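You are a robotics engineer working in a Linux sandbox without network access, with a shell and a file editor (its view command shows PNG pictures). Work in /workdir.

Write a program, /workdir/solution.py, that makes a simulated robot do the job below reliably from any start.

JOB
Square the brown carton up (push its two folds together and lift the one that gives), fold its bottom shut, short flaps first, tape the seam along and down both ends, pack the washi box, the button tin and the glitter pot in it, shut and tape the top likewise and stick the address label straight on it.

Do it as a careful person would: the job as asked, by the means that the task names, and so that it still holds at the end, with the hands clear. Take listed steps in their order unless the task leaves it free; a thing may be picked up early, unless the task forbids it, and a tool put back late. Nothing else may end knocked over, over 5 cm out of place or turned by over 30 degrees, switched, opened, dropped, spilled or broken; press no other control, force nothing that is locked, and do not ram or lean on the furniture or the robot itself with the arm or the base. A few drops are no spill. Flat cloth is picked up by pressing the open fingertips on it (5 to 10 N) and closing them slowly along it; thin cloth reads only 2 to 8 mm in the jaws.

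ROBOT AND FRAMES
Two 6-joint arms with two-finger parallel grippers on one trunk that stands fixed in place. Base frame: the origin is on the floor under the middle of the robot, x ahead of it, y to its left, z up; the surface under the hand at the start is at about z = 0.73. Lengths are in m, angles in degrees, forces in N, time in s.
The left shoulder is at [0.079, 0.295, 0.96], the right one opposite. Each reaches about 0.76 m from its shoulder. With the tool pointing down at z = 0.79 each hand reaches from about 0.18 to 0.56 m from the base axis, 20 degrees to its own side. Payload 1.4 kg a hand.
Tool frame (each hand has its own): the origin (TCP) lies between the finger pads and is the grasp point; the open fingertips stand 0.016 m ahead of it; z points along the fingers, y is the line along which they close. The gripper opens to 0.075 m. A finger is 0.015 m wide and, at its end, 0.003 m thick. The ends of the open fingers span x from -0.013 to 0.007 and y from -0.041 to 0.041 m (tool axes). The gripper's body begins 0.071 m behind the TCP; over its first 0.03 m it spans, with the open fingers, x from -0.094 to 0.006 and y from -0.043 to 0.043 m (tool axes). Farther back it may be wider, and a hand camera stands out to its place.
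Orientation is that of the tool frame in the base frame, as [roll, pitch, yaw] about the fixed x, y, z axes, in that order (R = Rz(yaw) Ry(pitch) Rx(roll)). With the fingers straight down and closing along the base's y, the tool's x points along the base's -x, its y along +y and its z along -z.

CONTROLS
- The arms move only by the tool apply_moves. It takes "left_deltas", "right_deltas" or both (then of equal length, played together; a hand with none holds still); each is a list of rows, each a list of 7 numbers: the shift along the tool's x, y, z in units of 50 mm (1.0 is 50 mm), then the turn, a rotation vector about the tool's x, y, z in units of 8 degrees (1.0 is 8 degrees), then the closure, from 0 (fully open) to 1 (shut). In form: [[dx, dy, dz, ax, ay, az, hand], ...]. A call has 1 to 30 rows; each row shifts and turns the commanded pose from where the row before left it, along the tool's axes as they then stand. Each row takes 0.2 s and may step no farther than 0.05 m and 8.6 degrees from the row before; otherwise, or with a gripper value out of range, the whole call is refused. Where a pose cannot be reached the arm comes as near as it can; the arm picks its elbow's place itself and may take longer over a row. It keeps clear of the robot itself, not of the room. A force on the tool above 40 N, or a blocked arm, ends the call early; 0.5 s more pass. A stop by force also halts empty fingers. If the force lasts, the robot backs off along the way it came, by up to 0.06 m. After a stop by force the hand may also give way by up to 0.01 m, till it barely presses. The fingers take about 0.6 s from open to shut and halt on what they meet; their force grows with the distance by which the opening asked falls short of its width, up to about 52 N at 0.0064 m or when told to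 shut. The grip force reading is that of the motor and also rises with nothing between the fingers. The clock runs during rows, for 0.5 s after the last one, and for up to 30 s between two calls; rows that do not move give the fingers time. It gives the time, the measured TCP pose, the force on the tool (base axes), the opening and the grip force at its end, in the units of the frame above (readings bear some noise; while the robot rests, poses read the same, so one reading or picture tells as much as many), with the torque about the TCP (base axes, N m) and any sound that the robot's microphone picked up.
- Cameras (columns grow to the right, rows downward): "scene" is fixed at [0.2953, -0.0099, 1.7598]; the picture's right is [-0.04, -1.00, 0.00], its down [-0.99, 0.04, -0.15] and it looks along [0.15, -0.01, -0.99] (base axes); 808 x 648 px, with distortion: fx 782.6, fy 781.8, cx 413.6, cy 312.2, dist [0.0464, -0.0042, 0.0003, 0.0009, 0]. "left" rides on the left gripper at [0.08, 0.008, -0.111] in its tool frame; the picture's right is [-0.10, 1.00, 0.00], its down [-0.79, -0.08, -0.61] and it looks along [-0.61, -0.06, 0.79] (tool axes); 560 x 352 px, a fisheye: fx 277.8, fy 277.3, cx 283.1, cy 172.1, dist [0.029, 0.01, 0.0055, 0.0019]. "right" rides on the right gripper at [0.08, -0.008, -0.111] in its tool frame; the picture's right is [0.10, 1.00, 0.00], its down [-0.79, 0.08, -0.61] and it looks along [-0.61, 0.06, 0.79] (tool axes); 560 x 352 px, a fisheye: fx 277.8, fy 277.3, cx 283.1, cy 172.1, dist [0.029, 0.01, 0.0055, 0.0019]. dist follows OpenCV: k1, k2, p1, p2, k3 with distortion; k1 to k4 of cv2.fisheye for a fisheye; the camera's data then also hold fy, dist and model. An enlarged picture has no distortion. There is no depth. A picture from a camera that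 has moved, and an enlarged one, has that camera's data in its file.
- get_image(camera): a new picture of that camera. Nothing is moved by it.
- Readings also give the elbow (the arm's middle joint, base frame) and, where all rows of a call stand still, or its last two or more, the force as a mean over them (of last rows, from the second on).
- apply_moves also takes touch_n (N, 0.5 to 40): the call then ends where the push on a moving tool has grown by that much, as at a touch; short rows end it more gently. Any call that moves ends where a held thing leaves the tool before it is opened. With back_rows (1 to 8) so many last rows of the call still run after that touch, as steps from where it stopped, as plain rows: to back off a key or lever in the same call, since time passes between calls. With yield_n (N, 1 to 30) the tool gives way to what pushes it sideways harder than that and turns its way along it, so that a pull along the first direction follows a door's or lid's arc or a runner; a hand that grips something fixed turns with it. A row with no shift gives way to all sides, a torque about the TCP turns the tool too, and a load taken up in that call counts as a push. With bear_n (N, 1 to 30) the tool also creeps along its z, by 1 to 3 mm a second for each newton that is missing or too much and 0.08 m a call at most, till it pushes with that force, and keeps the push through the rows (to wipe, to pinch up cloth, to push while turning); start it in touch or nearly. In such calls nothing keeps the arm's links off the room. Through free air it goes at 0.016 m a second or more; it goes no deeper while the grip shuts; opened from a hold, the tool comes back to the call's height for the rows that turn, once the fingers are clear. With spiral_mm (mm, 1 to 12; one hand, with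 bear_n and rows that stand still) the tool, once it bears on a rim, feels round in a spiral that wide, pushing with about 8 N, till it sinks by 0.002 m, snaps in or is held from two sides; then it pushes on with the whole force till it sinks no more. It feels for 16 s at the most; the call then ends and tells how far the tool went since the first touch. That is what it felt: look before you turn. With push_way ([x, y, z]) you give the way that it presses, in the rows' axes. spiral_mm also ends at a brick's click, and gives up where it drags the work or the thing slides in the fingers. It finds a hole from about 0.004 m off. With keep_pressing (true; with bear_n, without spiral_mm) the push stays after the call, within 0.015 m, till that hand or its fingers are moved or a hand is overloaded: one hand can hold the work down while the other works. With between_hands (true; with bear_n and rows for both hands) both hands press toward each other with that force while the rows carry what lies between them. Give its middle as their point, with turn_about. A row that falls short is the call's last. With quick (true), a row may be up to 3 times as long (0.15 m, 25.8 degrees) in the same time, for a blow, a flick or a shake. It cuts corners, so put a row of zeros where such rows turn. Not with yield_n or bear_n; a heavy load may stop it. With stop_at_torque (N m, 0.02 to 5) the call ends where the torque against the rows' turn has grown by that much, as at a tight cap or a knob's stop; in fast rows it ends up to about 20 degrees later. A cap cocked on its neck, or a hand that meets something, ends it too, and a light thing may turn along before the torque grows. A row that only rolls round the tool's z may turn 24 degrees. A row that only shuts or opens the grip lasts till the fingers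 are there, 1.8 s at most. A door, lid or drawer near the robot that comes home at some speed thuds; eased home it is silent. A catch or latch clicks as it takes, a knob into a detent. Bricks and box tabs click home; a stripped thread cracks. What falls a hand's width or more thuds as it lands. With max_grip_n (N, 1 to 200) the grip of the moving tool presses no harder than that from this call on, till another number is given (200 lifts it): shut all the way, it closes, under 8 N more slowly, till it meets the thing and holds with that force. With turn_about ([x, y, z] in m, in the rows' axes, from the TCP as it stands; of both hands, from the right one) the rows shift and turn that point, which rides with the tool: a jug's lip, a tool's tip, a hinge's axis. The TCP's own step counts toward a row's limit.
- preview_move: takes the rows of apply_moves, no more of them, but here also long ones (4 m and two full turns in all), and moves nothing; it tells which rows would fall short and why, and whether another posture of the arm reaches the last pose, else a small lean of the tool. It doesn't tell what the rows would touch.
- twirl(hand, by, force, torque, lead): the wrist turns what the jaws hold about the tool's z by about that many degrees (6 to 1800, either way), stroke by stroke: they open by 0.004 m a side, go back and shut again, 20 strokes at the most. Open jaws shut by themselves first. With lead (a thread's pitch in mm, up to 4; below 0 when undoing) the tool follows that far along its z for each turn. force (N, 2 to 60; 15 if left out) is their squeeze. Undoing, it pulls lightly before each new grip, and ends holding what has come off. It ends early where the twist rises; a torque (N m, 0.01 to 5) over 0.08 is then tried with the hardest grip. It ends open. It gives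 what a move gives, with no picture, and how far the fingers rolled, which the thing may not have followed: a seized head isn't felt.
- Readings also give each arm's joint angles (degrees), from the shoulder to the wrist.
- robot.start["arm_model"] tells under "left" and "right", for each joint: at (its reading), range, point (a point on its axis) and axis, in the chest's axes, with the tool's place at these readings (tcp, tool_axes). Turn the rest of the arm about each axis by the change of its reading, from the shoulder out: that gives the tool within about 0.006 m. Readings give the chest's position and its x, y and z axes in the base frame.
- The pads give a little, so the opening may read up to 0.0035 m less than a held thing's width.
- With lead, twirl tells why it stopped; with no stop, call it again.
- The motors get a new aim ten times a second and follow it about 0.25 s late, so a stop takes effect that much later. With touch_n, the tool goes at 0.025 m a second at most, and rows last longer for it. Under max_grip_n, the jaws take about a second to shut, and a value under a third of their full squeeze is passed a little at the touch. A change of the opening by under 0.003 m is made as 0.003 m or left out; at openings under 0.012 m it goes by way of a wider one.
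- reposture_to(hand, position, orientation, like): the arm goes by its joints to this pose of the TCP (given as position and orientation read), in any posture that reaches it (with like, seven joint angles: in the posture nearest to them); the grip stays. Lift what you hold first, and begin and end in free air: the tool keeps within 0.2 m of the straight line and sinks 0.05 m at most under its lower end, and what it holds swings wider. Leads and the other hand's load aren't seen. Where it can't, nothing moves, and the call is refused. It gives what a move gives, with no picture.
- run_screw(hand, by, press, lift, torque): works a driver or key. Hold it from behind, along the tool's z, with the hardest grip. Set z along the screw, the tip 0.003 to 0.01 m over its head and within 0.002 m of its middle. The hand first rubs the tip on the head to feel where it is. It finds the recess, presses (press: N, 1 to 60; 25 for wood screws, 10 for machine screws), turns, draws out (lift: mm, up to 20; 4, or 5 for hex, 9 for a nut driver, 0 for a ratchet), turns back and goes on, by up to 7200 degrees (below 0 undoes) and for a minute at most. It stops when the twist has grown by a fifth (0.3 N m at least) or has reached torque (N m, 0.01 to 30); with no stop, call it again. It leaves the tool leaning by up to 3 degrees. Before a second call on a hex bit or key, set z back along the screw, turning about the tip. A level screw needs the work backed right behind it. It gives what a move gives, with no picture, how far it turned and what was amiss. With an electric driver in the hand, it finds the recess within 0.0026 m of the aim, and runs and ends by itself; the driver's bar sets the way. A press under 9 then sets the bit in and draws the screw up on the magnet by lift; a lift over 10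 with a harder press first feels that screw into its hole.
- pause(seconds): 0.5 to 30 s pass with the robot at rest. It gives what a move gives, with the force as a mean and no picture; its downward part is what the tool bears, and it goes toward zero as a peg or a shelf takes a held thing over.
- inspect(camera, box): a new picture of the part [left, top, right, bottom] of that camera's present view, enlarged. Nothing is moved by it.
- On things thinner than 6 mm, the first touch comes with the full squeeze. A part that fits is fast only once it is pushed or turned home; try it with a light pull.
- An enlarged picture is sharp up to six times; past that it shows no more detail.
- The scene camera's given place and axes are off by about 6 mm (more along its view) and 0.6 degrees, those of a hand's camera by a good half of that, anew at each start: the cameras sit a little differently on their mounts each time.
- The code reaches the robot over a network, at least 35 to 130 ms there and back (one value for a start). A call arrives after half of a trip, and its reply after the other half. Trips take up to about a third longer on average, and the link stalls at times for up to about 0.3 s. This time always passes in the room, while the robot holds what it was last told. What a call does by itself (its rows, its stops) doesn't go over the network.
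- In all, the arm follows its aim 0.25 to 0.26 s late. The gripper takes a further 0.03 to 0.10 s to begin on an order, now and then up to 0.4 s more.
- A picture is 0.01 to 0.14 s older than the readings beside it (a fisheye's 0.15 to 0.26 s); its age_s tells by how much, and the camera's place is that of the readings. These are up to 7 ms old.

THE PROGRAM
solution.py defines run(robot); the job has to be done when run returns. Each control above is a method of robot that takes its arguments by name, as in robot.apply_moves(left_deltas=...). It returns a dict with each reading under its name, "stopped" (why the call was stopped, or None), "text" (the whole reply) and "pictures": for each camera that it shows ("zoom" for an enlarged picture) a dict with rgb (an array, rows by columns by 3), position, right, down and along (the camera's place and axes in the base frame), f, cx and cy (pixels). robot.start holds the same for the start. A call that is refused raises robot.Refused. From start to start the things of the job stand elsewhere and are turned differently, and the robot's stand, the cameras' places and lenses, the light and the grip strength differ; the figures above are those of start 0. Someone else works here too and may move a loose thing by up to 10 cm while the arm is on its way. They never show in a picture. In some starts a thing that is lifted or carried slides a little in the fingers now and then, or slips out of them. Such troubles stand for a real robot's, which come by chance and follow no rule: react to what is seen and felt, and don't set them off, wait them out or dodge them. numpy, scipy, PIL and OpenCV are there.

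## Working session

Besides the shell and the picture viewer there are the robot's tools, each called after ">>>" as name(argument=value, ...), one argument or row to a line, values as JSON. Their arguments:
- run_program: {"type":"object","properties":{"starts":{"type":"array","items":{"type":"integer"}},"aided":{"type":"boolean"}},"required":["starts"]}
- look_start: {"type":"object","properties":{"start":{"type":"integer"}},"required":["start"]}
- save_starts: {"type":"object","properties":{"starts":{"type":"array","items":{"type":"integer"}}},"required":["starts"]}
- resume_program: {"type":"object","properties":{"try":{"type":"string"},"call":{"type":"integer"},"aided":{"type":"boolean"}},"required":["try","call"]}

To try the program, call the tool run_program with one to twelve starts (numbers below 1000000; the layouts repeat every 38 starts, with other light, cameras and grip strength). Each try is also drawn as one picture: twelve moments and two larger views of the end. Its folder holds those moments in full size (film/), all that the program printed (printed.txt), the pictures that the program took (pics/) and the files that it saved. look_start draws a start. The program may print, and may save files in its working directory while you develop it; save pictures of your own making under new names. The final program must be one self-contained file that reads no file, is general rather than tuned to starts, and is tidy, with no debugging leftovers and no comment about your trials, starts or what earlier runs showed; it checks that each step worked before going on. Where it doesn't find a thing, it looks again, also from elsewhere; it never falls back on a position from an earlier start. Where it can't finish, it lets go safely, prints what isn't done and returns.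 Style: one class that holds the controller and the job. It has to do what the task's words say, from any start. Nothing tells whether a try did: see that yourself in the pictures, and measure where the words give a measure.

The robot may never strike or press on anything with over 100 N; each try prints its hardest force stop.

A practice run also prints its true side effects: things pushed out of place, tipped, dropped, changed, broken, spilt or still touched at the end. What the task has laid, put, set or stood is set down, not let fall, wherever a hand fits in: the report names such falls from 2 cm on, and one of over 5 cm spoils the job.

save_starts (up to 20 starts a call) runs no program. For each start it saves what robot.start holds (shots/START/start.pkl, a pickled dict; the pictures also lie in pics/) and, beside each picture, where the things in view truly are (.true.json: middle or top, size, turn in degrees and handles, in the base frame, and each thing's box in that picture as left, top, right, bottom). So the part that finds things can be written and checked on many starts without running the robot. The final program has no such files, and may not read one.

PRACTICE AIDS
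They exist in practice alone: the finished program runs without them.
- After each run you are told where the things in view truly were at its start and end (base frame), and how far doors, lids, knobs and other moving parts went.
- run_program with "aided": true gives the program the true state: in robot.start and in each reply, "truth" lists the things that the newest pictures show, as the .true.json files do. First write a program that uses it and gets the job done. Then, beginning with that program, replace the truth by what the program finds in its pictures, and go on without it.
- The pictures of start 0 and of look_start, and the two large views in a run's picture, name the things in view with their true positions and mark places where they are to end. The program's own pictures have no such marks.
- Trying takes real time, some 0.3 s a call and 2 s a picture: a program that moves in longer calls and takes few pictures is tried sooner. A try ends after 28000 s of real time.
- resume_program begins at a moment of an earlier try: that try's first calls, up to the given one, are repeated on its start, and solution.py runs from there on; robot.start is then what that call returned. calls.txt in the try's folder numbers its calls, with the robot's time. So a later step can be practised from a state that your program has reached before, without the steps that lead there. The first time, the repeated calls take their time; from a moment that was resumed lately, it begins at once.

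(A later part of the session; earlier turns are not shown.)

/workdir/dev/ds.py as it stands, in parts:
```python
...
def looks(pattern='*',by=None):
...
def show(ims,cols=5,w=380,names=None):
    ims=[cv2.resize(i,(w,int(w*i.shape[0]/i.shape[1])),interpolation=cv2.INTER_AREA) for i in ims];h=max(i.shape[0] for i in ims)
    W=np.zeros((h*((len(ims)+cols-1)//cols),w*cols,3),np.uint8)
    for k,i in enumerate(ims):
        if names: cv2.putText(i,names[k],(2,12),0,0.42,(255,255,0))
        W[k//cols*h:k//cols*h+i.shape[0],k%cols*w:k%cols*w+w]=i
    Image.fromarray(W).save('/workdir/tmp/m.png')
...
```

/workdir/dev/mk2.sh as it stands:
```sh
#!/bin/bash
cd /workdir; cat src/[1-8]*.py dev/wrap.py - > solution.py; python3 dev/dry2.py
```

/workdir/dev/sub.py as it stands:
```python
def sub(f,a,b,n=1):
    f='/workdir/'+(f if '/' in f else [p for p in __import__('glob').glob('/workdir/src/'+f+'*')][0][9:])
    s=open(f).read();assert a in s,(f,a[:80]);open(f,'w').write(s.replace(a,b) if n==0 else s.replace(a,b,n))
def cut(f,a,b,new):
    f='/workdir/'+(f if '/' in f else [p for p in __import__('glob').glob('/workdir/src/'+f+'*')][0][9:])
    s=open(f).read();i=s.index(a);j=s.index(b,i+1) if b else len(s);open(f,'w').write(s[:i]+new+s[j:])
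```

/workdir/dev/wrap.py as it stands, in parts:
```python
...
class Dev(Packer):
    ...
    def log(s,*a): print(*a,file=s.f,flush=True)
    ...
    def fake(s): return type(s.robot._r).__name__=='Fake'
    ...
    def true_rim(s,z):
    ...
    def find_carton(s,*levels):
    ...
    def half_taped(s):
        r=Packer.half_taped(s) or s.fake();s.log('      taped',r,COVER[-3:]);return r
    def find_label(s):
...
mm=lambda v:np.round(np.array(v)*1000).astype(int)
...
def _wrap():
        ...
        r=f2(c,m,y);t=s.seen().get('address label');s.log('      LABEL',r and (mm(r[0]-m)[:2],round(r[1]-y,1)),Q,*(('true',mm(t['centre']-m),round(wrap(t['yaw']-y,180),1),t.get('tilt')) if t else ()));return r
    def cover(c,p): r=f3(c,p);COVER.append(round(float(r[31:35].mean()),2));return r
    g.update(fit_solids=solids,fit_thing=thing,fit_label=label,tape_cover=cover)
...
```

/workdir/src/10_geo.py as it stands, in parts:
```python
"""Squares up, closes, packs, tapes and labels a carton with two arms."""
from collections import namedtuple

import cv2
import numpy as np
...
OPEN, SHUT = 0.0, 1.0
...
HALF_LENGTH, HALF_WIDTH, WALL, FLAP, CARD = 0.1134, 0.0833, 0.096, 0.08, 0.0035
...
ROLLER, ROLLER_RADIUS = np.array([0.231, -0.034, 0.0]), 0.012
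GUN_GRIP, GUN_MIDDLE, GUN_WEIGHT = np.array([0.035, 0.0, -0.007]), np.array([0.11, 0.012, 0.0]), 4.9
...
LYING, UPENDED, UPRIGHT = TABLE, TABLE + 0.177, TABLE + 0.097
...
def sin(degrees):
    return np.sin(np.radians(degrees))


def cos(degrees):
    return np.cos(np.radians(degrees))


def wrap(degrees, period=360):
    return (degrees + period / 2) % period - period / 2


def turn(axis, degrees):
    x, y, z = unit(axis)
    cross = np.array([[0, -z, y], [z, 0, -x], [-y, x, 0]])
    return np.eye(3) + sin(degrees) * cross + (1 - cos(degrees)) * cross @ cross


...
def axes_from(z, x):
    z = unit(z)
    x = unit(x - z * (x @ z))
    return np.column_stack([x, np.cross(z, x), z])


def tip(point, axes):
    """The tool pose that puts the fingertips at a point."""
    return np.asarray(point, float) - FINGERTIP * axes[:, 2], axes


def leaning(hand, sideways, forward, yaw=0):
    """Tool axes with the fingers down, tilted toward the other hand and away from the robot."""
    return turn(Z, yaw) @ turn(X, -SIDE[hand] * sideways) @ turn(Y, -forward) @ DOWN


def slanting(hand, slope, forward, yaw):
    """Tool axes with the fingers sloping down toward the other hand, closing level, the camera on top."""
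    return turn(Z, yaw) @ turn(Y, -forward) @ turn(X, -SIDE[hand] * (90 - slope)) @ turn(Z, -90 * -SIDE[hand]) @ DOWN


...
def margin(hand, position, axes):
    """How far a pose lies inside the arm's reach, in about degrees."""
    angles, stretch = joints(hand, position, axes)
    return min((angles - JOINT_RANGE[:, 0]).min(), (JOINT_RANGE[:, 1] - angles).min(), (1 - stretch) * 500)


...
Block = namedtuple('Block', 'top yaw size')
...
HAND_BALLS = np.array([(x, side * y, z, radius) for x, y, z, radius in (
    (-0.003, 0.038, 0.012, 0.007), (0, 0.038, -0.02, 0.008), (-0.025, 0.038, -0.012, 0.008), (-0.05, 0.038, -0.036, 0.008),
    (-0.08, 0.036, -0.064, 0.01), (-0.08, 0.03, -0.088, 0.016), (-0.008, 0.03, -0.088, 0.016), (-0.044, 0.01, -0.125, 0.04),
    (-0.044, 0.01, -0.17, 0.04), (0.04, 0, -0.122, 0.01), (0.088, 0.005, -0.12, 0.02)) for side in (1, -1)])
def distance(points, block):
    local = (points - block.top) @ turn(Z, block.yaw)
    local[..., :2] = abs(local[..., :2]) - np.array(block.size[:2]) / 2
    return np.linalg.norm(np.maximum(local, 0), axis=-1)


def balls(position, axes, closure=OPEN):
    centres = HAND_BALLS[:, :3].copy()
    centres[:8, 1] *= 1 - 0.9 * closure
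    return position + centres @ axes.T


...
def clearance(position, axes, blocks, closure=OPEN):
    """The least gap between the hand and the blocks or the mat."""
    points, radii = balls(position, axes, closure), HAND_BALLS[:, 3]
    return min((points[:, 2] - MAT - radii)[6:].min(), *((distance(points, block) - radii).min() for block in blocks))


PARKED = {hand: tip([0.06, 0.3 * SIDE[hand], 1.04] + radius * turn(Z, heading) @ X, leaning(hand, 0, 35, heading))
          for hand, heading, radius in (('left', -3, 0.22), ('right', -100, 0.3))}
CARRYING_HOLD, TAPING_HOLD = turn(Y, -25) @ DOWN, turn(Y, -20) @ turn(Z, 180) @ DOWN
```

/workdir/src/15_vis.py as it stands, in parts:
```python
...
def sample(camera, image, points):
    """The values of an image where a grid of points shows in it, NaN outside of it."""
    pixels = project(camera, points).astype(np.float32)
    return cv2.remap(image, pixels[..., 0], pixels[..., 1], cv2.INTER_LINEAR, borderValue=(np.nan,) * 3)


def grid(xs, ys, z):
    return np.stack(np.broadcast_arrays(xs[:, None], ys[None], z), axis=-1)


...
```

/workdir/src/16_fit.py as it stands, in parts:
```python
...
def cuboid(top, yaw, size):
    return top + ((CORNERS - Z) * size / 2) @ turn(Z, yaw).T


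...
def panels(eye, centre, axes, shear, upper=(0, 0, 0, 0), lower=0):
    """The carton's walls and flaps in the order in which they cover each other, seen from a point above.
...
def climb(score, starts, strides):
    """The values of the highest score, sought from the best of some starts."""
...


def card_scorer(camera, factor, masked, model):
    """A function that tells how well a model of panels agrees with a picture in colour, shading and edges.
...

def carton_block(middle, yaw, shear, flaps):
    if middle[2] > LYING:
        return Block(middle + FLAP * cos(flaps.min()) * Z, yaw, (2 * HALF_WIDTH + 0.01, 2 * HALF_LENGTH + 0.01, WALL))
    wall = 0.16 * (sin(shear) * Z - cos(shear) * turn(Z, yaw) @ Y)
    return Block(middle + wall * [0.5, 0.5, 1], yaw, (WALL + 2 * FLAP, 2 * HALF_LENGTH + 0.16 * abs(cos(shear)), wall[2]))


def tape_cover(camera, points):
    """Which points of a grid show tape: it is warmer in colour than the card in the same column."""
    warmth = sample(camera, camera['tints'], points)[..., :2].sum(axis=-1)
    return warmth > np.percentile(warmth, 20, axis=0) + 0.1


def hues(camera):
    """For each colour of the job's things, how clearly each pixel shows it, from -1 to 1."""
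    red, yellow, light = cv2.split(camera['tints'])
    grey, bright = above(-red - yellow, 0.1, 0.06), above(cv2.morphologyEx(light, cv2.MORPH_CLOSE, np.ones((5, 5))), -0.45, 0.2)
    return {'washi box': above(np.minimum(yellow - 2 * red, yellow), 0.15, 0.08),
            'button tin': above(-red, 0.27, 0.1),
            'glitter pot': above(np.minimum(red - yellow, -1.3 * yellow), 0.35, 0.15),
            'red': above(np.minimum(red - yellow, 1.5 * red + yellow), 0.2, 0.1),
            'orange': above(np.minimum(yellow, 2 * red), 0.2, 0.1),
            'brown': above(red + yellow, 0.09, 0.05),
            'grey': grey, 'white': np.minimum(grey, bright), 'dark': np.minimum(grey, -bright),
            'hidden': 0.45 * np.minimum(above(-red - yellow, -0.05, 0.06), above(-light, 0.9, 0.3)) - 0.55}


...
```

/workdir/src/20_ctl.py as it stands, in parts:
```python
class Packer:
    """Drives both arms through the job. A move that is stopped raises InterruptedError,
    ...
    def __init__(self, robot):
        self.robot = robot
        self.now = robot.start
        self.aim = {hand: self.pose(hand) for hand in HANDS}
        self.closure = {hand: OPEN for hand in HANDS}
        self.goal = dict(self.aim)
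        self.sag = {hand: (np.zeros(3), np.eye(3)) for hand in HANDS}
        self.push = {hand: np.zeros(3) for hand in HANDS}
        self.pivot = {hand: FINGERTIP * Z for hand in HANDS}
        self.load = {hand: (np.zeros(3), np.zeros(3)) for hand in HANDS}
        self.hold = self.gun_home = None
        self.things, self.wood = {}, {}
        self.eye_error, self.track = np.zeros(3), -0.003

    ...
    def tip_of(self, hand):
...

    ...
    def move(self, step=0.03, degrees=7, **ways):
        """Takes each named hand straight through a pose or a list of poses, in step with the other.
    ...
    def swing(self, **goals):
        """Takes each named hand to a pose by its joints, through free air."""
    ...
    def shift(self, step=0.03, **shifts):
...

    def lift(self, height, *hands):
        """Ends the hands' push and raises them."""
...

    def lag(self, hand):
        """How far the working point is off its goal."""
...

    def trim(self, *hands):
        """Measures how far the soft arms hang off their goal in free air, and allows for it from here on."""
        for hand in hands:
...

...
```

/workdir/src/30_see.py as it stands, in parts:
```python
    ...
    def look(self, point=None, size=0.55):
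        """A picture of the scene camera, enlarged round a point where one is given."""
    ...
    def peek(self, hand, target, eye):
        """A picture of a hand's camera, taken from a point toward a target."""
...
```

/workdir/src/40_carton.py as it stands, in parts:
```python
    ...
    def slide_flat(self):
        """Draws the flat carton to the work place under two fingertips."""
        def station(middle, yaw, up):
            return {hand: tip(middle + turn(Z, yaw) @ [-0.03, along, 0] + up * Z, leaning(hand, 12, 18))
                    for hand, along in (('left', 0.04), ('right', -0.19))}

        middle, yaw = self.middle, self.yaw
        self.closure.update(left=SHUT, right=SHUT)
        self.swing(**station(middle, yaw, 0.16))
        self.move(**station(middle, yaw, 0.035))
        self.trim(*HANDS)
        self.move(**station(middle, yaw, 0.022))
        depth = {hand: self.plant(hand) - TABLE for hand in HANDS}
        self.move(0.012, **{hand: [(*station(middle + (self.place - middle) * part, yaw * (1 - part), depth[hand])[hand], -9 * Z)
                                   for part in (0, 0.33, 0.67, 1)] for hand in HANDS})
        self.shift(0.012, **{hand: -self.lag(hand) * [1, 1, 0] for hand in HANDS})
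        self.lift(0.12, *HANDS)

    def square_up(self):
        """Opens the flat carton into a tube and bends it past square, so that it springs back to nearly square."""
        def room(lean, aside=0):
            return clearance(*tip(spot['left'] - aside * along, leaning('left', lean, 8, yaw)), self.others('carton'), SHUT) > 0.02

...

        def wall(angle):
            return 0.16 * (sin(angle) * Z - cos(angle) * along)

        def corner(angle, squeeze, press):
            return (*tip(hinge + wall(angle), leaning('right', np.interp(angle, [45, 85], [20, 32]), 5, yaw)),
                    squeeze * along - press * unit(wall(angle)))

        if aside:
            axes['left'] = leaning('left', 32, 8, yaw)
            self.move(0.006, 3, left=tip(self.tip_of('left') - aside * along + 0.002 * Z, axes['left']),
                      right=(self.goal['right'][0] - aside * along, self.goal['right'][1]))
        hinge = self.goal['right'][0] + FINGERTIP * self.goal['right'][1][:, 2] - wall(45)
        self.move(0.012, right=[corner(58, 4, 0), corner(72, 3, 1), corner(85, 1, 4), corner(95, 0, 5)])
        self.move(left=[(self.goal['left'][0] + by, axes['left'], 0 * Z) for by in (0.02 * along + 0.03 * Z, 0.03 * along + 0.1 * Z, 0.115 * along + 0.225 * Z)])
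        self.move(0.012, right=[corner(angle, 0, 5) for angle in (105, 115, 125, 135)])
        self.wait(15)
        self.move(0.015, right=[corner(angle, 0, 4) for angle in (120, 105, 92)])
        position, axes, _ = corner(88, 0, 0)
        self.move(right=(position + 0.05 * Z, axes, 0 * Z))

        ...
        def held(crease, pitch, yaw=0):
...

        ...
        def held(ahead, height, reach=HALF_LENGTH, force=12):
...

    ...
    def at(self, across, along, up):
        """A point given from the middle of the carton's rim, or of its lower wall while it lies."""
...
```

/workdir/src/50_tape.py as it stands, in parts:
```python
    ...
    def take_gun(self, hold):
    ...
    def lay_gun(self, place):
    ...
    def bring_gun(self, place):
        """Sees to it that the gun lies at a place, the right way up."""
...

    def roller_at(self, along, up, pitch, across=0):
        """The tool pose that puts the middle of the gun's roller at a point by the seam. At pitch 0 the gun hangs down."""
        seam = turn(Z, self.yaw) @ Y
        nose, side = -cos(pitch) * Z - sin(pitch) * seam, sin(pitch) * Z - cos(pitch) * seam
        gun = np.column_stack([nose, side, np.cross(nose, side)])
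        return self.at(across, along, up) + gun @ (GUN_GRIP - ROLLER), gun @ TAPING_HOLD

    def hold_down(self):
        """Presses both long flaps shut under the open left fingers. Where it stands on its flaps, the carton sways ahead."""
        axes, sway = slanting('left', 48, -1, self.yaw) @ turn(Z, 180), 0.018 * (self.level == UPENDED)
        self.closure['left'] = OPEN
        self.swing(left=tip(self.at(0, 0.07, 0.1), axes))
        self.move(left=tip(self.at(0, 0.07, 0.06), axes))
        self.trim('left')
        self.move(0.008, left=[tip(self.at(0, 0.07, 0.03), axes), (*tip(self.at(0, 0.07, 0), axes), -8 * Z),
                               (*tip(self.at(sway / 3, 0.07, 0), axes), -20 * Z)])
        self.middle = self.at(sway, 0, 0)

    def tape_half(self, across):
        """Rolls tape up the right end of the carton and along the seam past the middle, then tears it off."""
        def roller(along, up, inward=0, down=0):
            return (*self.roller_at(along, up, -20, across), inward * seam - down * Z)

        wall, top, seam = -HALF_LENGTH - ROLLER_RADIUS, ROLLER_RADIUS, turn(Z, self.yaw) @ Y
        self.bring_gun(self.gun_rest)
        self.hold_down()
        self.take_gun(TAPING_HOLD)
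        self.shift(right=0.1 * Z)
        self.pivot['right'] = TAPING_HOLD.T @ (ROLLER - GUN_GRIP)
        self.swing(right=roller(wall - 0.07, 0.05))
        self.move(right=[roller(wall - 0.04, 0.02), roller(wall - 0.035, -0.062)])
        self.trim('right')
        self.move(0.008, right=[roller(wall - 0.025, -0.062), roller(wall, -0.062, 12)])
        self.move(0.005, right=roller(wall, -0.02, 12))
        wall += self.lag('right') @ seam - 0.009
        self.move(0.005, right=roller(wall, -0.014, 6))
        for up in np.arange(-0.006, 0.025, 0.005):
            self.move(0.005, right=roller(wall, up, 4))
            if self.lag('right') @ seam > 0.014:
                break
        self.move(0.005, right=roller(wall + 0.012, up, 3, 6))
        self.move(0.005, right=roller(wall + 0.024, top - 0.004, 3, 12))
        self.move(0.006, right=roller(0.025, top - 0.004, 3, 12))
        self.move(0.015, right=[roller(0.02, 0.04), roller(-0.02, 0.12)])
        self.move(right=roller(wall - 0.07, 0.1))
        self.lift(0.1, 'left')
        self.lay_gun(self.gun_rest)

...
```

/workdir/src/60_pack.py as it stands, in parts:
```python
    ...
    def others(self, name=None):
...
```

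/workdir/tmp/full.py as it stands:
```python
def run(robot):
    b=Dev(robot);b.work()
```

```bash
cd /workdir && export OMP_NUM_THREADS=1; python3 - <<'E'
exec(open('dev/sub.py').read())
cut('40','        def room(lean, aside=0):',"        self.closure.update(left=SHUT, right=SHUT)\n        self.swing(**{hand: tip(spot[hand] + 0.16",'''        def room(stance):
            across, lean, forward, roll = stance
            pose = tip(self.at(across, 0.12, 0), leaning('left', lean, forward, yaw) @ turn(Z, roll))
            tube = distance(balls(*pose, SHUT), Block(self.at(0, 0, 0.16), yaw, (0.256, 0.24))) - HAND_BALLS[:, 3]
            return (min(clearance(*pose, self.others('carton'), SHUT), tube[6:].min() + 0.015, (margin('left', *pose) - 3) / 300, 0.02)
                    - abs(np.subtract(stance, (0, 32, 8, 0))) @ [0.04, 1e-4, 5e-5, 5e-5])

        yaw, along = self.yaw, turn(Z, self.yaw) @ Y
        across, lean, forward, roll = max(product((0, -0.025), (24, 32, 40), (-5, 8, 20, 32), range(-45, 46, 15)), key=room)
        spot = {'left': self.at(across, 0.126, 0), 'right': self.at(across, -0.287, 0)}
        axes = {'left': leaning('left', lean, forward, yaw) @ turn(Z, roll), 'right': leaning('right', 20, 0, yaw)}
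''')
cut('40','        if aside:','        hinge = self.goal','')
sub('40',"""        self.move(left=[(self.goal['left'][0] + by, axes['left'], 0 * Z) for by in (0.02 * along + 0.03 * Z, 0.03 * along + 0.1 * Z, 0.115 * along + 0.225 * Z)])
""","""        self.move(left=[(self.goal['left'][0] + aside * along + up * Z, axes['left'], 0 * Z)
                        for aside, up in ((0.015, 0.03), (0.025, 0.1), (0.115, 0.225))])
""")
sub('10','from collections import namedtuple\n','from collections import namedtuple\nfrom itertools import product\n')
cut('50','    def hold_down(self):',None,'''    def hold_down(self):
        """Presses both long flaps shut under the open left fingers, and looks how far the carton has swayed."""
        axes = slanting('left', 48, -1, self.yaw) @ turn(Z, 180)
        self.closure['left'] = OPEN
        self.swing(left=tip(self.at(0, 0.07, 0.1), axes), right=PARKED['right'])
        self.move(left=tip(self.at(0, 0.07, 0.06), axes))
        self.trim('left')
        self.move(0.008, left=tip(self.at(0, 0.07, 0.03), axes))
        for force in (20, 25, 30):
            self.move(0.008, left=(*tip(self.at(0, 0.07, 0), axes), -force * Z))
            if self.now['left_contact_force'][2] > 19:
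                break
        self.middle, self.yaw = fit_held_carton(self.look(self.middle, 0.45), self.middle, self.yaw, self.level)

    def tape_half(self, track):
        """Rolls tape up the right end of the carton and along the seam past the middle, then tears it off."""
        def roller(across, along, up, inward=0, down=0):
            return (*self.roller_at(track + across, along, up), inward * turn(Z, self.yaw) @ Y - down * Z)

        def progress():
            return (self.tip_of('right') - self.middle) @ turn(Z, self.yaw) @ Y

        wall, top = -HALF_LENGTH - ROLLER_RADIUS, ROLLER_RADIUS - 0.004
        self.bring_gun(self.gun_rest)
        self.hold_down()
        self.take_gun(TAPING_HOLD)
        self.shift(right=0.1 * Z)
        self.pivot['right'] = TAPING_HOLD.T @ (ROLLER - GUN_GRIP)
        self.swing(right=roller(0, wall - 0.07, 0.05))
        self.move(right=[roller(0, wall - 0.04, 0.02), roller(-0.003, wall - 0.035, -0.056)])
        self.trim('right')
        self.move(0.008, right=[roller(-0.003, wall - 0.025, -0.056), roller(-0.003, wall, -0.056, 12)])
        self.move(0.005, right=roller(-0.003, wall, -0.02, 12))
        wall = progress() - 0.011
        for up in np.arange(-0.012, 0.025, 0.005):
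            self.move(0.005, right=roller(-0.003, wall, up, 9))
            if progress() > wall + 0.028:
                break
        self.move(0.008, right=[roller(0.007, wall + 0.035, up + 0.004), roller(0.007, wall + 0.035, top, 3, 12)])
        for along in np.arange(0.03, 0, -0.005):
            if progress() > wall + 0.021:
                self.move(0.005, right=roller(0.005, wall + along, top, 3, 12))
        if self.lag('right')[2] > -0.022:
            self.move(0.006, right=[roller(-0.002, wall + 0.06, top, 3, 12), roller(-0.005, 0.025, top, 3, 12)])
        self.move(0.015, right=[roller(0, progress() - 0.008, 0.04), roller(0, progress() - 0.045, 0.12)])
        self.move(right=roller(0, -HALF_LENGTH - 0.08, 0.1))
        self.lift(0.1, 'left')
        self.lay_gun(self.gun_rest)

    def half_taped(self):
        """Whether tape runs without a gap up the right end and along the shut seam to its middle."""
        def cover(camera, start, end):
            way = np.arange(start, end, 0.002)
            points = grid(np.arange(-0.06, 0.061, 0.002), np.maximum(way, 0) - HALF_LENGTH, np.minimum(way, 0))
            return tape_cover(camera, self.middle + points @ turn(Z, self.yaw).T)

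        scene = self.find_carton()
        side = self.peek('right', self.at(0, -HALF_LENGTH, -0.01), self.at(-0.01, -HALF_LENGTH - 0.16, 0.11))
        return (cover(side, -0.036, 0.026) > 0.82 and max(cover(camera, 0.015, HALF_LENGTH) for camera in (side, scene)) > 0.95
                and self.flaps[2:].min() > 60)
''')
cut('50','    def roller_at(','    def hold_down','''    def roller_at(self, across, along, up):
        """The tool pose that puts the middle of the hanging gun's roller at a point by the seam."""
        gun = turn(Z, self.yaw) @ turn(X, 20) @ axes_from(-X, -Z)
        return self.at(across, along, up) + gun @ (GUN_GRIP - ROLLER), gun @ TAPING_HOLD

''')
cut('16','def tape_cover(','def hues','''def tape_cover(camera, points):
    """In what share of its length a strip of points shows the width of the tape, which is warmer in colour than card."""
    warmth = sample(camera, camera['tints'], points)[..., :2].sum(axis=-1)
    return np.mean((warmth > np.percentile(warmth, 35, axis=0) + 0.1).mean(axis=0) > 0.25)


''')
sub('16','def carton_block(','''def fit_held_carton(camera, middle, yaw, level):
    """Rim and yaw of the shut carton under a hand, which may have shifted it a little."""
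    def model(x, y, yaw):
        return panels(camera['position'], np.array([x, y, level - WALL / 2]), turn(Z, yaw), 90, (90,) * 4, 90 * (level == UPRIGHT))

    starts = [(*(middle + turn(Z, yaw) @ [sway, 0, 0])[:2], yaw) for sway in np.arange(-0.02, 0.025, 0.004)]
    x, y, yaw = climb(card_scorer(camera, 2, [cuboid(middle, yaw, (0, 0, 0))], model), starts, (0.002, 0.002, 1))
    return np.array([x, y, middle[2]]), yaw


def carton_block(''')
sub('20',"np.zeros(3), -0.003","np.zeros(3), 0")
sub('dev/wrap.py',"COVER.append(round(float(r[31:35].mean()),2))","COVER.append(round(float(r),2))")
sub('dev/wrap.py',"r=Packer.half_taped(s) or s.fake();s.log('      taped',r,COVER[-3:]);return r","COVER.clear();r=Packer.half_taped(s) or s.fake();s.log('      taped',r,COVER,mm(s.track));return r")
sub('dev/wrap.py',"    def cover(c,p)","""    def held(c,m,y,l,f=fit_held_carton):
        s=ME[0]
        if s.fake(): return m,y
        r=f(c,m,y,l);e=''
        try: t=s.true_rim(l);e=f'err {mm(r[0]-t[0])[:2]} {wrap(r[1]-t[1],180):.1f}'
        except Exception: pass
        s.log('      held',mm(r[0]-m)[:2],round(r[1]-y,1),e);return r
    g['fit_held_carton']=held
    def cover(c,p)""")
E
cat > tmp/a.py <<'E'
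exec(open('/workdir/dev/ds.py').read())
y=15;seam=turn(Z,y)@Y;p=-20;nose, side = -cos(p) * Z - sin(p) * seam, sin(p) * Z - cos(p) * seam
print(abs(np.column_stack([nose, side, np.cross(nose, side)])-turn(Z,y) @ turn(X, 20) @ axes_from(-X, -Z)).max())
for d in looks('084*'):
    if d['cam']=='scene': r=fit_held_carton(d['camera'],d['middle'],d['yaw'],d['level']);print(mm(r[0]),r[1])
def cover(camera,m,yaw, start, end):
    way = np.arange(start, end, 0.002)
    points = grid(np.arange(-0.06, 0.061, 0.002), np.maximum(way, 0) - HALF_LENGTH, np.minimum(way, 0))
    P=m + points @ turn(Z, yaw).T
    return round(tape_cover(camera,P),2),sample(camera,camera['rgb'].astype(np.float32),P)
I=[];N=[]
for d in looks('08[135]*'):
    if 'half_taped' not in d['by']: continue
    if d['cam']=='right': side=d['camera'];continue
    m,y=true_rim(d['T'],d['level']+0.004)
    if np.isnan(y): continue
    N.append('%.2f %.2f %.2f'%(cover(side,m,y,-0.036,0.026)[0],cover(side,m,y,0.015,HALF_LENGTH)[0],cover(d['camera'],m,y,0.015,HALF_LENGTH)[0]))
    I.append(np.nan_to_num(np.vstack([cover(c,m,y,-0.036,HALF_LENGTH)[1] for c in(side,d['camera'])])).astype(np.uint8))
show(I,11,150,N)
E
python3 tmp/a.py
```

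```text
1.1102230246251565e-16
[ 491 -148  911] 17.24047077606715
[ 491 -147  911] 16.282385118393023
[ 515 -209  911] 25.48128030931054
[ 502 -184  911] 15.852414207779677
```

View /workdir/tmp/m.png

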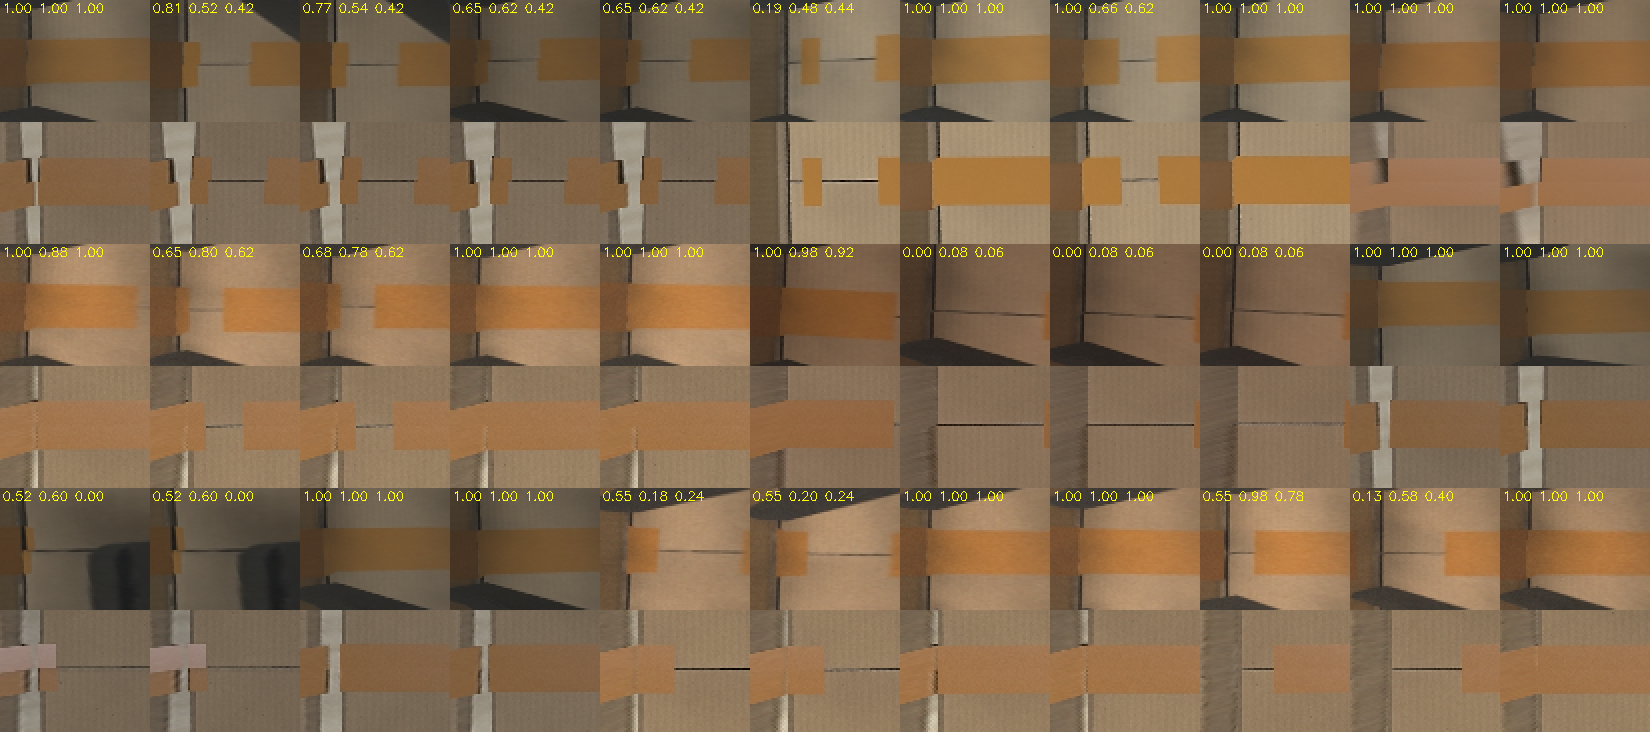

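```bash
cd /workdir && export OMP_NUM_THREADS=1; python3 - <<'E'
exec(open('dev/sub.py').read())
sub('50','0.026) > 0.82','0.026) > 0.92')
E
sed -i 's/(carton|eye|gun/(carton|held|eye|gun/' dev/sm; S=12 dev/mk2.sh < tmp/full.py | tail -8
```

```text
eased call 85 right 4 [ 18.  41.  38.  93.  92. -72.] 0.978
eased call 91 left 6 [44. 57. 14. 78. 81. 50.] 1.042
eased call 148 right 8 [ -11.   36.   48.   98.   74. -113.] 0.957
eased call 208 right 8 [ -11.   36.   48.   98.   74. -113.] 0.957
eased call 216 right 16 [-39.  69.  14. 114.  52. -41.] 1.068
eased call 257 right 6 [-38.  72.  14. 105.  46. -35.] 1.012
label ('left', (20, 0, 1), 20, array([ 0.435, -0.21 ,  0.73 ]), np.float64(195.0), -1)
dry ok 429 calls 872 s
```

>>> run_program(
  starts=[13,5,12,18,1,31],
  aided=true,
)

```text
start 13: the program ran to its end; ended at 1492 s after 758 calls; force stops 0; side effects: none; picture: runs/086_start13/film.png
truly, at the start (base frame, m): brown carton middle [0.43, -0.195, 0.732], turned -97.0 degrees; washi box middle [0.442, 0.074, 0.75], turned -70.0 degrees; brown carton inside top [0.388, -0.189, 0.813], turned -97.0 degrees; button tin middle [0.503, 0.149, 0.752], turned -57.0 degrees; glitter pot middle [0.538, 0.066, 0.761], turned -67.0 degrees; address label middle [0.628, 0.153, 0.811], turned -67.0 degrees; brown carton left bottom flap middle [0.349, -0.154, 0.738], turned to 0.0 degrees (shut 90.0, open 0.0); brown carton front bottom flap middle [0.342, -0.184, 0.732], turned to 0.0 degrees (shut 90.0, open 0.0); brown carton left wall middle [0.434, -0.165, 0.738], turned to 2.0 degrees (shut 90.0, open 0.0); brown carton back bottom flap middle [0.322, -0.342, 0.741], turned to 0.0 degrees (shut 90.0, open 0.0); brown carton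 left top flap middle [0.518, -0.175, 0.738], turned to 0.0 degrees (shut 90.0, open 0.0); card mat middle [0.562, 0.125, 0.733], turned -67.0 degrees; brown carton front top flap middle [0.518, -0.206, 0.732], turned to 0.0 degrees (shut 90.0, open 0.0); brown carton back wall middle [0.41, -0.353, 0.741], turned to 178.0 degrees (shut 90.0, open 0.0); brown carton right bottom flap middle [0.322, -0.373, 0.735], turned to -0.0 degrees (shut 90.0, open 0.0); brown carton right wall middle [0.407, -0.383, 0.735], turned to 2.0 degrees (shut 90.0, open 0.0)
truly, at the end (base frame, m): brown carton middle [0.551, -0.156, 0.78], turned -76.0 degrees; glitter pot middle [0.436, -0.18, 0.759], turned -53.0 degrees; address label middle [0.628, 0.153, 0.811], turned -67.0 degrees
truly, parts that move: brown carton left bottom flap turns from 90 (shut) to 0 (open) degrees: 0 at the start, 0 to 106.7 on the way, 89.7 at the end; brown carton front bottom flap turns from 90 (shut) to 0 (open) degrees: 0 at the start, -5.3 to 90.3 on the way, 90 at the end; brown carton left wall turns from 90 (shut) to 0 (open) degrees: 2 at the start, 2 to 135 on the way, 90.1 at the end; brown carton back bottom flap turns from 90 (shut) to 0 (open) degrees: 0 at the start, -19.4 to 90.3 on the way, 90 at the end; brown carton left top flap turns from 90 (shut) to 0 (open) degrees: 0 at the start, -0.6 to 112 on the way, 90 at the end; brown carton front top flap turns from 90 (shut) to 0 (open) degrees: 0 at the start, -3.6 to 90.3 on the way, 90.3 at the end; brown carton back wall turns from 90 (shut) to 0 (open) degrees: 178 at the start, 45 to 178 on the way, 89.9 at the end; brown carton right bottom flap turns from 90 (shut) to 0 (open) degrees: -0 at the start, -0 to 116.5 on the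 way, 89.7 at the end
Stopped because the tape gun was not found. Not done: close top, stick label, put gun back

start 5: the program ran to its end; ended at 364 s after 189 calls; force stops 1, the hardest at 59 N; side effects: none; picture: runs/086_start5/film.png
truly, at the start (base frame, m): brown carton middle [0.417, -0.164, 0.732], turned -106.0 degrees; washi box middle [0.311, 0.07, 0.75], turned -56.0 degrees; brown carton inside top [0.377, -0.153, 0.813], turned -106.0 degrees; button tin middle [0.353, 0.157, 0.752], turned -43.0 degrees; glitter pot middle [0.406, 0.084, 0.761], turned -53.0 degrees; address label middle [0.473, 0.19, 0.811], turned -53.0 degrees; brown carton left bottom flap middle [0.343, -0.112, 0.738], turned to 0.0 degrees (shut 90.0, open 0.0); brown carton front bottom flap middle [0.332, -0.14, 0.732], turned to 0.0 degrees (shut 90.0, open 0.0); brown carton left wall middle [0.425, -0.135, 0.738], turned to 2.0 degrees (shut 90.0, open 0.0); card mat middle [0.416, 0.147, 0.733], turned -53.0 degrees; brown carton left top flap middle [0.507, -0.158, 0.738], turned to 0.0 degrees (shut 90.0, open 0.0); brown carton back bottom flap middle [0.288, -0.294, 0.741], turned to 0.0 degrees (shut 90.0, open 0.0); brown carton back wall middle [0.374, -0.318, 0.741], turned to 178.0 degrees (shut 90.0, open 0.0); brown carton front top flap middle [0.503, -0.188, 0.732], turned to 0.0 degrees (shut 90.0, open 0.0); label feeder middle [0.494, 0.206, 0.773], turned -53.0 degrees; brown carton back top flap middle [0.459, -0.342, 0.741], turned to 0.0 degrees (shut 90.0, open 0.0)
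truly, at the end (base frame, m): brown carton middle [0.328, -0.199, 0.859], turned -75.0 degrees; washi box middle [0.311, 0.07, 0.75], turned -56.0 degrees; brown carton inside top [0.407, -0.178, 0.901], turned -75.0 degrees; button tin middle [0.353, 0.157, 0.752], turned -43.0 degrees; glitter pot middle [0.406, 0.084, 0.761], turned -53.0 degrees; address label middle [0.473, 0.19, 0.811], turned -53.0 degrees; label feeder middle [0.494, 0.206, 0.773], turned -53.0 degrees; card mat middle [0.416, 0.147, 0.733], turned -53.0 degrees; brown carton left wall middle [0.379, -0.071, 0.859], turned to 88.8 degrees (shut 90.0, open 0.0); brown carton left bottom flap middle [0.388, -0.111, 0.905], turned to 88.1 degrees (shut 90.0, open 0.0)
truly, parts that move: brown carton left bottom flap turns from 90 (shut) to 0 (open) degrees: 0 at the start, 0 to 118.7 on the way, 88.1 at the end; brown carton front bottom flap turns from 90 (shut) to 0 (open) degrees: 0 at the start, -0.4 to 90.3 on the way, 52.8 at the end; brown carton left wall turns from 90 (shut) to 0 (open) degrees: 2 at the start, 2 to 135 on the way, 88.8 at the end; brown carton left top flap turns from 90 (shut) to 0 (open) degrees: 0 at the start, 0 to 0 on the way, 0 at the end; brown carton back bottom flap turns from 90 (shut) to 0 (open) degrees: 0 at the start, -19.1 to 90.3 on the way, 53 at the end; brown carton back wall turns from 90 (shut) to 0 (open) degrees: 178 at the start, 45 to 178 on the way, 91.2 at the end; brown carton front top flap turns from 90 (shut) to 0 (open) degrees: 0 at the start, -2.1 to 3.6 on the way, -0.6 at the end; brown carton back top flap turns from 90 (shut) to 0 (open) degrees: 0 at the start, 0 to 6.4 on the way, 1.6 at the end
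Stopped because the tape gun was not found. Not done: close bottom, turn carton over, pack goods, close top, stick label, put gun back

start 12: the program ran to its end; ended at 380 s after 166 calls; force stops 0; side effects: none; picture: runs/086_start12/film.png
truly, at the start (base frame, m): washi box middle [0.477, 0.251, 0.75], turned -173.0 degrees; brown carton inside top [0.391, -0.195, 0.813], turned -90.0 degrees; button tin middle [0.536, 0.175, 0.752], turned -160.0 degrees; glitter pot middle [0.447, 0.16, 0.761], turned -170.0 degrees; address label middle [0.511, 0.052, 0.811], turned -170.0 degrees; brown carton left bottom flap middle [0.349, -0.165, 0.738], turned to 0.0 degrees (shut 90.0, open 0.0); brown carton front bottom flap middle [0.345, -0.195, 0.732], turned to 0.0 degrees (shut 90.0, open 0.0); brown carton left wall middle [0.434, -0.165, 0.738], turned to 2.0 degrees (shut 90.0, open 0.0); label feeder middle [0.515, 0.027, 0.773], turned -170.0 degrees; brown carton back bottom flap middle [0.345, -0.355, 0.741], turned to 0.0 degrees (shut 90.0, open 0.0); brown carton left top flap middle [0.519, -0.165, 0.738], turned to 0.0 degrees (shut 90.0, open 0.0); card mat middle [0.499, 0.123, 0.733], turned -170.0 degrees; brown carton front top flap middle [0.522, -0.195, 0.732], turned to 0.0 degrees (shut 90.0, open 0.0); brown carton back wall middle [0.434, -0.355, 0.741], turned to 178.0 degrees (shut 90.0, open 0.0); brown carton right bottom flap middle [0.349, -0.385, 0.735], turned to -0.0 degrees (shut 90.0, open 0.0); brown carton right wall middle [0.434, -0.385, 0.735], turned to 2.0 degrees (shut 90.0, open 0.0)
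truly, at the end (base frame, m): brown carton middle [0.55, -0.289, 0.859], turned -109.0 degrees; washi box middle [0.478, 0.254, 0.75], turned -173.0 degrees; brown carton inside top [0.627, -0.315, 0.901], turned -109.0 degrees; button tin middle [0.537, 0.178, 0.752], turned -160.0 degrees; glitter pot middle [0.448, 0.163, 0.761], turned -170.0 degrees; address label middle [0.513, 0.058, 0.811], turned -171.0 degrees; card mat middle [0.5, 0.126, 0.733], turned -170.0 degrees
truly, parts that move: brown carton left bottom flap turns from 90 (shut) to 0 (open) degrees: 0 at the start, 0 to 116.2 on the way, 87.1 at the end; brown carton front bottom flap turns from 90 (shut) to 0 (open) degrees: 0 at the start, -1.4 to 29.8 on the way, 11.7 at the end; brown carton left wall turns from 90 (shut) to 0 (open) degrees: 2 at the start, 2 to 135 on the way, 89.8 at the end; brown carton back bottom flap turns from 90 (shut) to 0 (open) degrees: 0 at the start, -17.1 to 90.4 on the way, 52 at the end; brown carton left top flap turns from 90 (shut) to 0 (open) degrees: 0 at the start, 0 to 2.3 on the way, 0.4 at the end; brown carton front top flap turns from 90 (shut) to 0 (open) degrees: 0 at the start, -10.3 to 2.1 on the way, -0.1 at the end; brown carton back wall turns from 90 (shut) to 0 (open) degrees: 178 at the start, 45 to 178 on the way, 90.2 at the end; brown carton right bottom flap turns from 90 (shut) to 0 (open) degrees: -0 at the start, -1.2 to 115.9 on the way, 87.4 at the end
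Stopped because folding the long flaps did not work. Not done: close bottom, turn carton over, pack goods, close top, stick label, put gun back

start 18: the program ran to its end; ended at 152 s after 100 calls; force stops 4, the hardest at 45 N; side effects: none; picture: runs/086_start18/film.png
truly, at the start (base frame, m): brown carton middle [0.516, -0.13, 0.732], turned -99.0 degrees; washi box middle [0.482, 0.313, 0.75], turned -162.0 degrees; brown carton inside top [0.475, -0.123, 0.813], turned -99.0 degrees; button tin middle [0.554, 0.25, 0.752], turned -149.0 degrees; glitter pot middle [0.47, 0.218, 0.761], turned -159.0 degrees; address label middle [0.553, 0.124, 0.811], turned -159.0 degrees; card mat middle [0.528, 0.192, 0.733], turned -159.0 degrees; label feeder middle [0.562, 0.1, 0.773], turned -159.0 degrees; brown carton left bottom flap middle [0.437, -0.086, 0.738], turned to 0.0 degrees (shut 90.0, open 0.0); brown carton front bottom flap middle [0.429, -0.115, 0.732], turned to 0.0 degrees (shut 90.0, open 0.0); brown carton back bottom flap middle [0.403, -0.273, 0.741], turned to 0.0 degrees (shut 90.0, open 0.0); brown carton left wall middle [0.521, -0.1, 0.738], turned to 2.0 degrees (shut 90.0, open 0.0); brown carton back wall middle [0.491, -0.288, 0.741], turned to 178.0 degrees (shut 90.0, open 0.0); brown carton left top flap middle [0.605, -0.114, 0.738], turned to 0.0 degrees (shut 90.0, open 0.0); brown carton front top flap middle [0.604, -0.144, 0.732], turned to 0.0 degrees (shut 90.0, open 0.0)
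truly, at the end (base frame, m): brown carton middle [0.477, -0.17, 0.732], turned -91.0 degrees; washi box middle [0.482, 0.313, 0.75], turned -162.0 degrees; brown carton inside top [0.435, -0.169, 0.813], turned -91.0 degrees; button tin middle [0.554, 0.25, 0.752], turned -149.0 degrees; glitter pot middle [0.47, 0.218, 0.761], turned -159.0 degrees; address label middle [0.553, 0.124, 0.811], turned -159.0 degrees; card mat middle [0.528, 0.192, 0.733], turned -159.0 degrees; label feeder middle [0.562, 0.1, 0.773], turned -159.0 degrees
truly, parts that move: brown carton left bottom flap turns from 90 (shut) to 0 (open) degrees: 0 at the start, 0 to 0 on the way, 0 at the end; brown carton front bottom flap turns from 90 (shut) to 0 (open) degrees: 0 at the start, 0 to 0 on the way, 0 at the end; brown carton back bottom flap turns from 90 (shut) to 0 (open) degrees: 0 at the start, 0 to 0 on the way, 0 at the end; brown carton left wall turns from 90 (shut) to 0 (open) degrees: 2 at the start, 2 to 2 on the way, 2 at the end; brown carton back wall turns from 90 (shut) to 0 (open) degrees: 178 at the start, 178 to 178 on the way, 178 at the end; brown carton left top flap turns from 90 (shut) to 0 (open) degrees: 0 at the start, 0 to 0 on the way, 0 at the end; brown carton front top flap turns from 90 (shut) to 0 (open) degrees: 0 at the start, 0 to 0 on the way, 0 at the end; brown carton back top flap turns from 90 (shut) to 0 (open) degrees: 0 at the start, 0 to 0 on the way, 0 at the end
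Stopped because squaring the carton did not work. Not done: open carton, close bottom, turn carton over, pack goods, close top, stick label, put gun back

start 1: the program ran to its end; ended at 144 s after 113 calls; force stops 4, the hardest at 61 N; side effects: none; picture: runs/086_start1/film.png
truly, at the start (base frame, m): brown carton middle [0.34, -0.098, 0.732], turned -87.0 degrees; washi box middle [0.506, 0.154, 0.75], turned 65.0 degrees; brown carton inside top [0.298, -0.1, 0.813], turned -87.0 degrees; button tin middle [0.411, 0.144, 0.752], turned 78.0 degrees; glitter pot middle [0.445, 0.228, 0.761], turned 68.0 degrees; address label middle [0.319, 0.23, 0.811], turned 68.0 degrees; label feeder middle [0.295, 0.24, 0.773], turned 68.0 degrees; card mat middle [0.386, 0.203, 0.733], turned 68.0 degrees; brown carton left wall middle [0.338, -0.067, 0.738], turned to 2.0 degrees (shut 90.0, open 0.0); brown carton left bottom flap middle [0.253, -0.073, 0.738], turned to 0.0 degrees (shut 90.0, open 0.0); brown carton front bottom flap middle [0.251, -0.103, 0.732], turned to 0.0 degrees (shut 90.0, open 0.0); brown carton left top flap middle [0.423, -0.062, 0.738], turned to 0.0 degrees (shut 90.0, open 0.0); brown carton back wall middle [0.349, -0.257, 0.741], turned to 178.0 degrees (shut 90.0, open 0.0); brown carton front top flap middle [0.429, -0.092, 0.732], turned to 0.0 degrees (shut 90.0, open 0.0); brown carton back bottom flap middle [0.261, -0.262, 0.741], turned to 0.0 degrees (shut 90.0, open 0.0); brown carton right wall middle [0.351, -0.287, 0.735], turned to 2.0 degrees (shut 90.0, open 0.0)
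truly, at the end (base frame, m): brown carton middle [0.341, -0.099, 0.732], turned -86.0 degrees; washi box middle [0.506, 0.154, 0.75], turned 65.0 degrees; brown carton inside top [0.299, -0.102, 0.813], turned -86.0 degrees; button tin middle [0.411, 0.144, 0.752], turned 78.0 degrees; glitter pot middle [0.445, 0.228, 0.761], turned 68.0 degrees; address label middle [0.319, 0.23, 0.811], turned 68.0 degrees; label feeder middle [0.295, 0.24, 0.773], turned 68.0 degrees; card mat middle [0.386, 0.203, 0.733], turned 68.0 degrees
truly, parts that move: brown carton left wall turns from 90 (shut) to 0 (open) degrees: 2 at the start, 2 to 2 on the way, 2 at the end; brown carton left bottom flap turns from 90 (shut) to 0 (open) degrees: 0 at the start, 0 to 0 on the way, 0 at the end; brown carton front bottom flap turns from 90 (shut) to 0 (open) degrees: 0 at the start, 0 to 0 on the way, 0 at the end; brown carton left top flap turns from 90 (shut) to 0 (open) degrees: 0 at the start, 0 to 0 on the way, 0 at the end; brown carton back wall turns from 90 (shut) to 0 (open) degrees: 178 at the start, 178 to 178 on the way, 178 at the end; brown carton front top flap turns from 90 (shut) to 0 (open) degrees: 0 at the start, 0 to 0 on the way, 0 at the end; brown carton back bottom flap turns from 90 (shut) to 0 (open) degrees: 0 at the start, 0 to 0 on the way, 0 at the end; brown carton right wall turns from 90 (shut) to 0 (open) degrees: 2 at the start, 2 to 2 on the way, 2 at the end
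Stopped because placing the flat carton did not work. Not done: open carton, close bottom, turn carton over, pack goods, close top, stick label, put gun back

start 31: the program ran to its end; ended at 346 s after 141 calls; force stops 0; side effects: none; picture: runs/086_start31/film.png
truly, at the start (base frame, m): washi box middle [0.49, 0.267, 0.75], turned -178.0 degrees; brown carton inside top [0.484, -0.187, 0.813], turned -94.0 degrees; button tin middle [0.543, 0.186, 0.752], turned -165.0 degrees; glitter pot middle [0.453, 0.178, 0.761], turned -175.0 degrees; address label middle [0.508, 0.065, 0.811], turned -175.0 degrees; brown carton left bottom flap middle [0.444, -0.154, 0.738], turned to 0.0 degrees (shut 90.0, open 0.0); brown carton front bottom flap middle [0.438, -0.183, 0.732], turned to 0.0 degrees (shut 90.0, open 0.0); brown carton left wall middle [0.529, -0.16, 0.738], turned to 2.0 degrees (shut 90.0, open 0.0); label feeder middle [0.51, 0.039, 0.773], turned -175.0 degrees; card mat middle [0.502, 0.137, 0.733], turned -175.0 degrees; brown carton back bottom flap middle [0.426, -0.343, 0.741], turned to 0.0 degrees (shut 90.0, open 0.0); brown carton back wall middle [0.514, -0.35, 0.741], turned to 178.0 degrees (shut 90.0, open 0.0); brown carton left top flap middle [0.613, -0.167, 0.738], turned to 0.0 degrees (shut 90.0, open 0.0); brown carton front top flap middle [0.615, -0.197, 0.732], turned to 0.0 degrees (shut 90.0, open 0.0); brown carton back top flap middle [0.603, -0.356, 0.741], turned to 0.0 degrees (shut 90.0, open 0.0)
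truly, at the end (base frame, m): brown carton middle [0.581, -0.222, 0.858], turned -128.0 degrees; washi box middle [0.492, 0.268, 0.75], turned -177.0 degrees; brown carton inside top [0.646, -0.272, 0.9], turned -128.0 degrees; button tin middle [0.545, 0.188, 0.752], turned -164.0 degrees; glitter pot middle [0.455, 0.179, 0.761], turned -174.0 degrees; address label middle [0.513, 0.071, 0.811], turned -177.0 degrees; card mat middle [0.504, 0.138, 0.733], turned -174.0 degrees; label feeder middle [0.514, 0.045, 0.773], turned -177.0 degrees
truly, parts that move: brown carton left bottom flap turns from 90 (shut) to 0 (open) degrees: 0 at the start, 0 to 130.5 on the way, 88 at the end; brown carton front bottom flap turns from 90 (shut) to 0 (open) degrees: 0 at the start, 0 to 39.9 on the way, 19.4 at the end; brown carton left wall turns from 90 (shut) to 0 (open) degrees: 2 at the start, 2 to 135 on the way, 87.7 at the end; brown carton back bottom flap turns from 90 (shut) to 0 (open) degrees: 0 at the start, -15.7 to 90.5 on the way, 53.2 at the end; brown carton back wall turns from 90 (shut) to 0 (open) degrees: 178 at the start, 45 to 178 on the way, 92.3 at the end; brown carton left top flap turns from 90 (shut) to 0 (open) degrees: 0 at the start, -0.3 to 2.7 on the way, 1.2 at the end; brown carton front top flap turns from 90 (shut) to 0 (open) degrees: 0 at the start, -20.8 to 4.1 on the way, -9 at the end; brown carton back top flap turns from 90 (shut) to 0 (open) degrees: 0 at the start, 0 to 19.1 on the way, 8.7 at the end
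Stopped because folding the long flaps did not work. Not done: close bottom, turn carton over, pack goods, close top, stick label, put gun back
```

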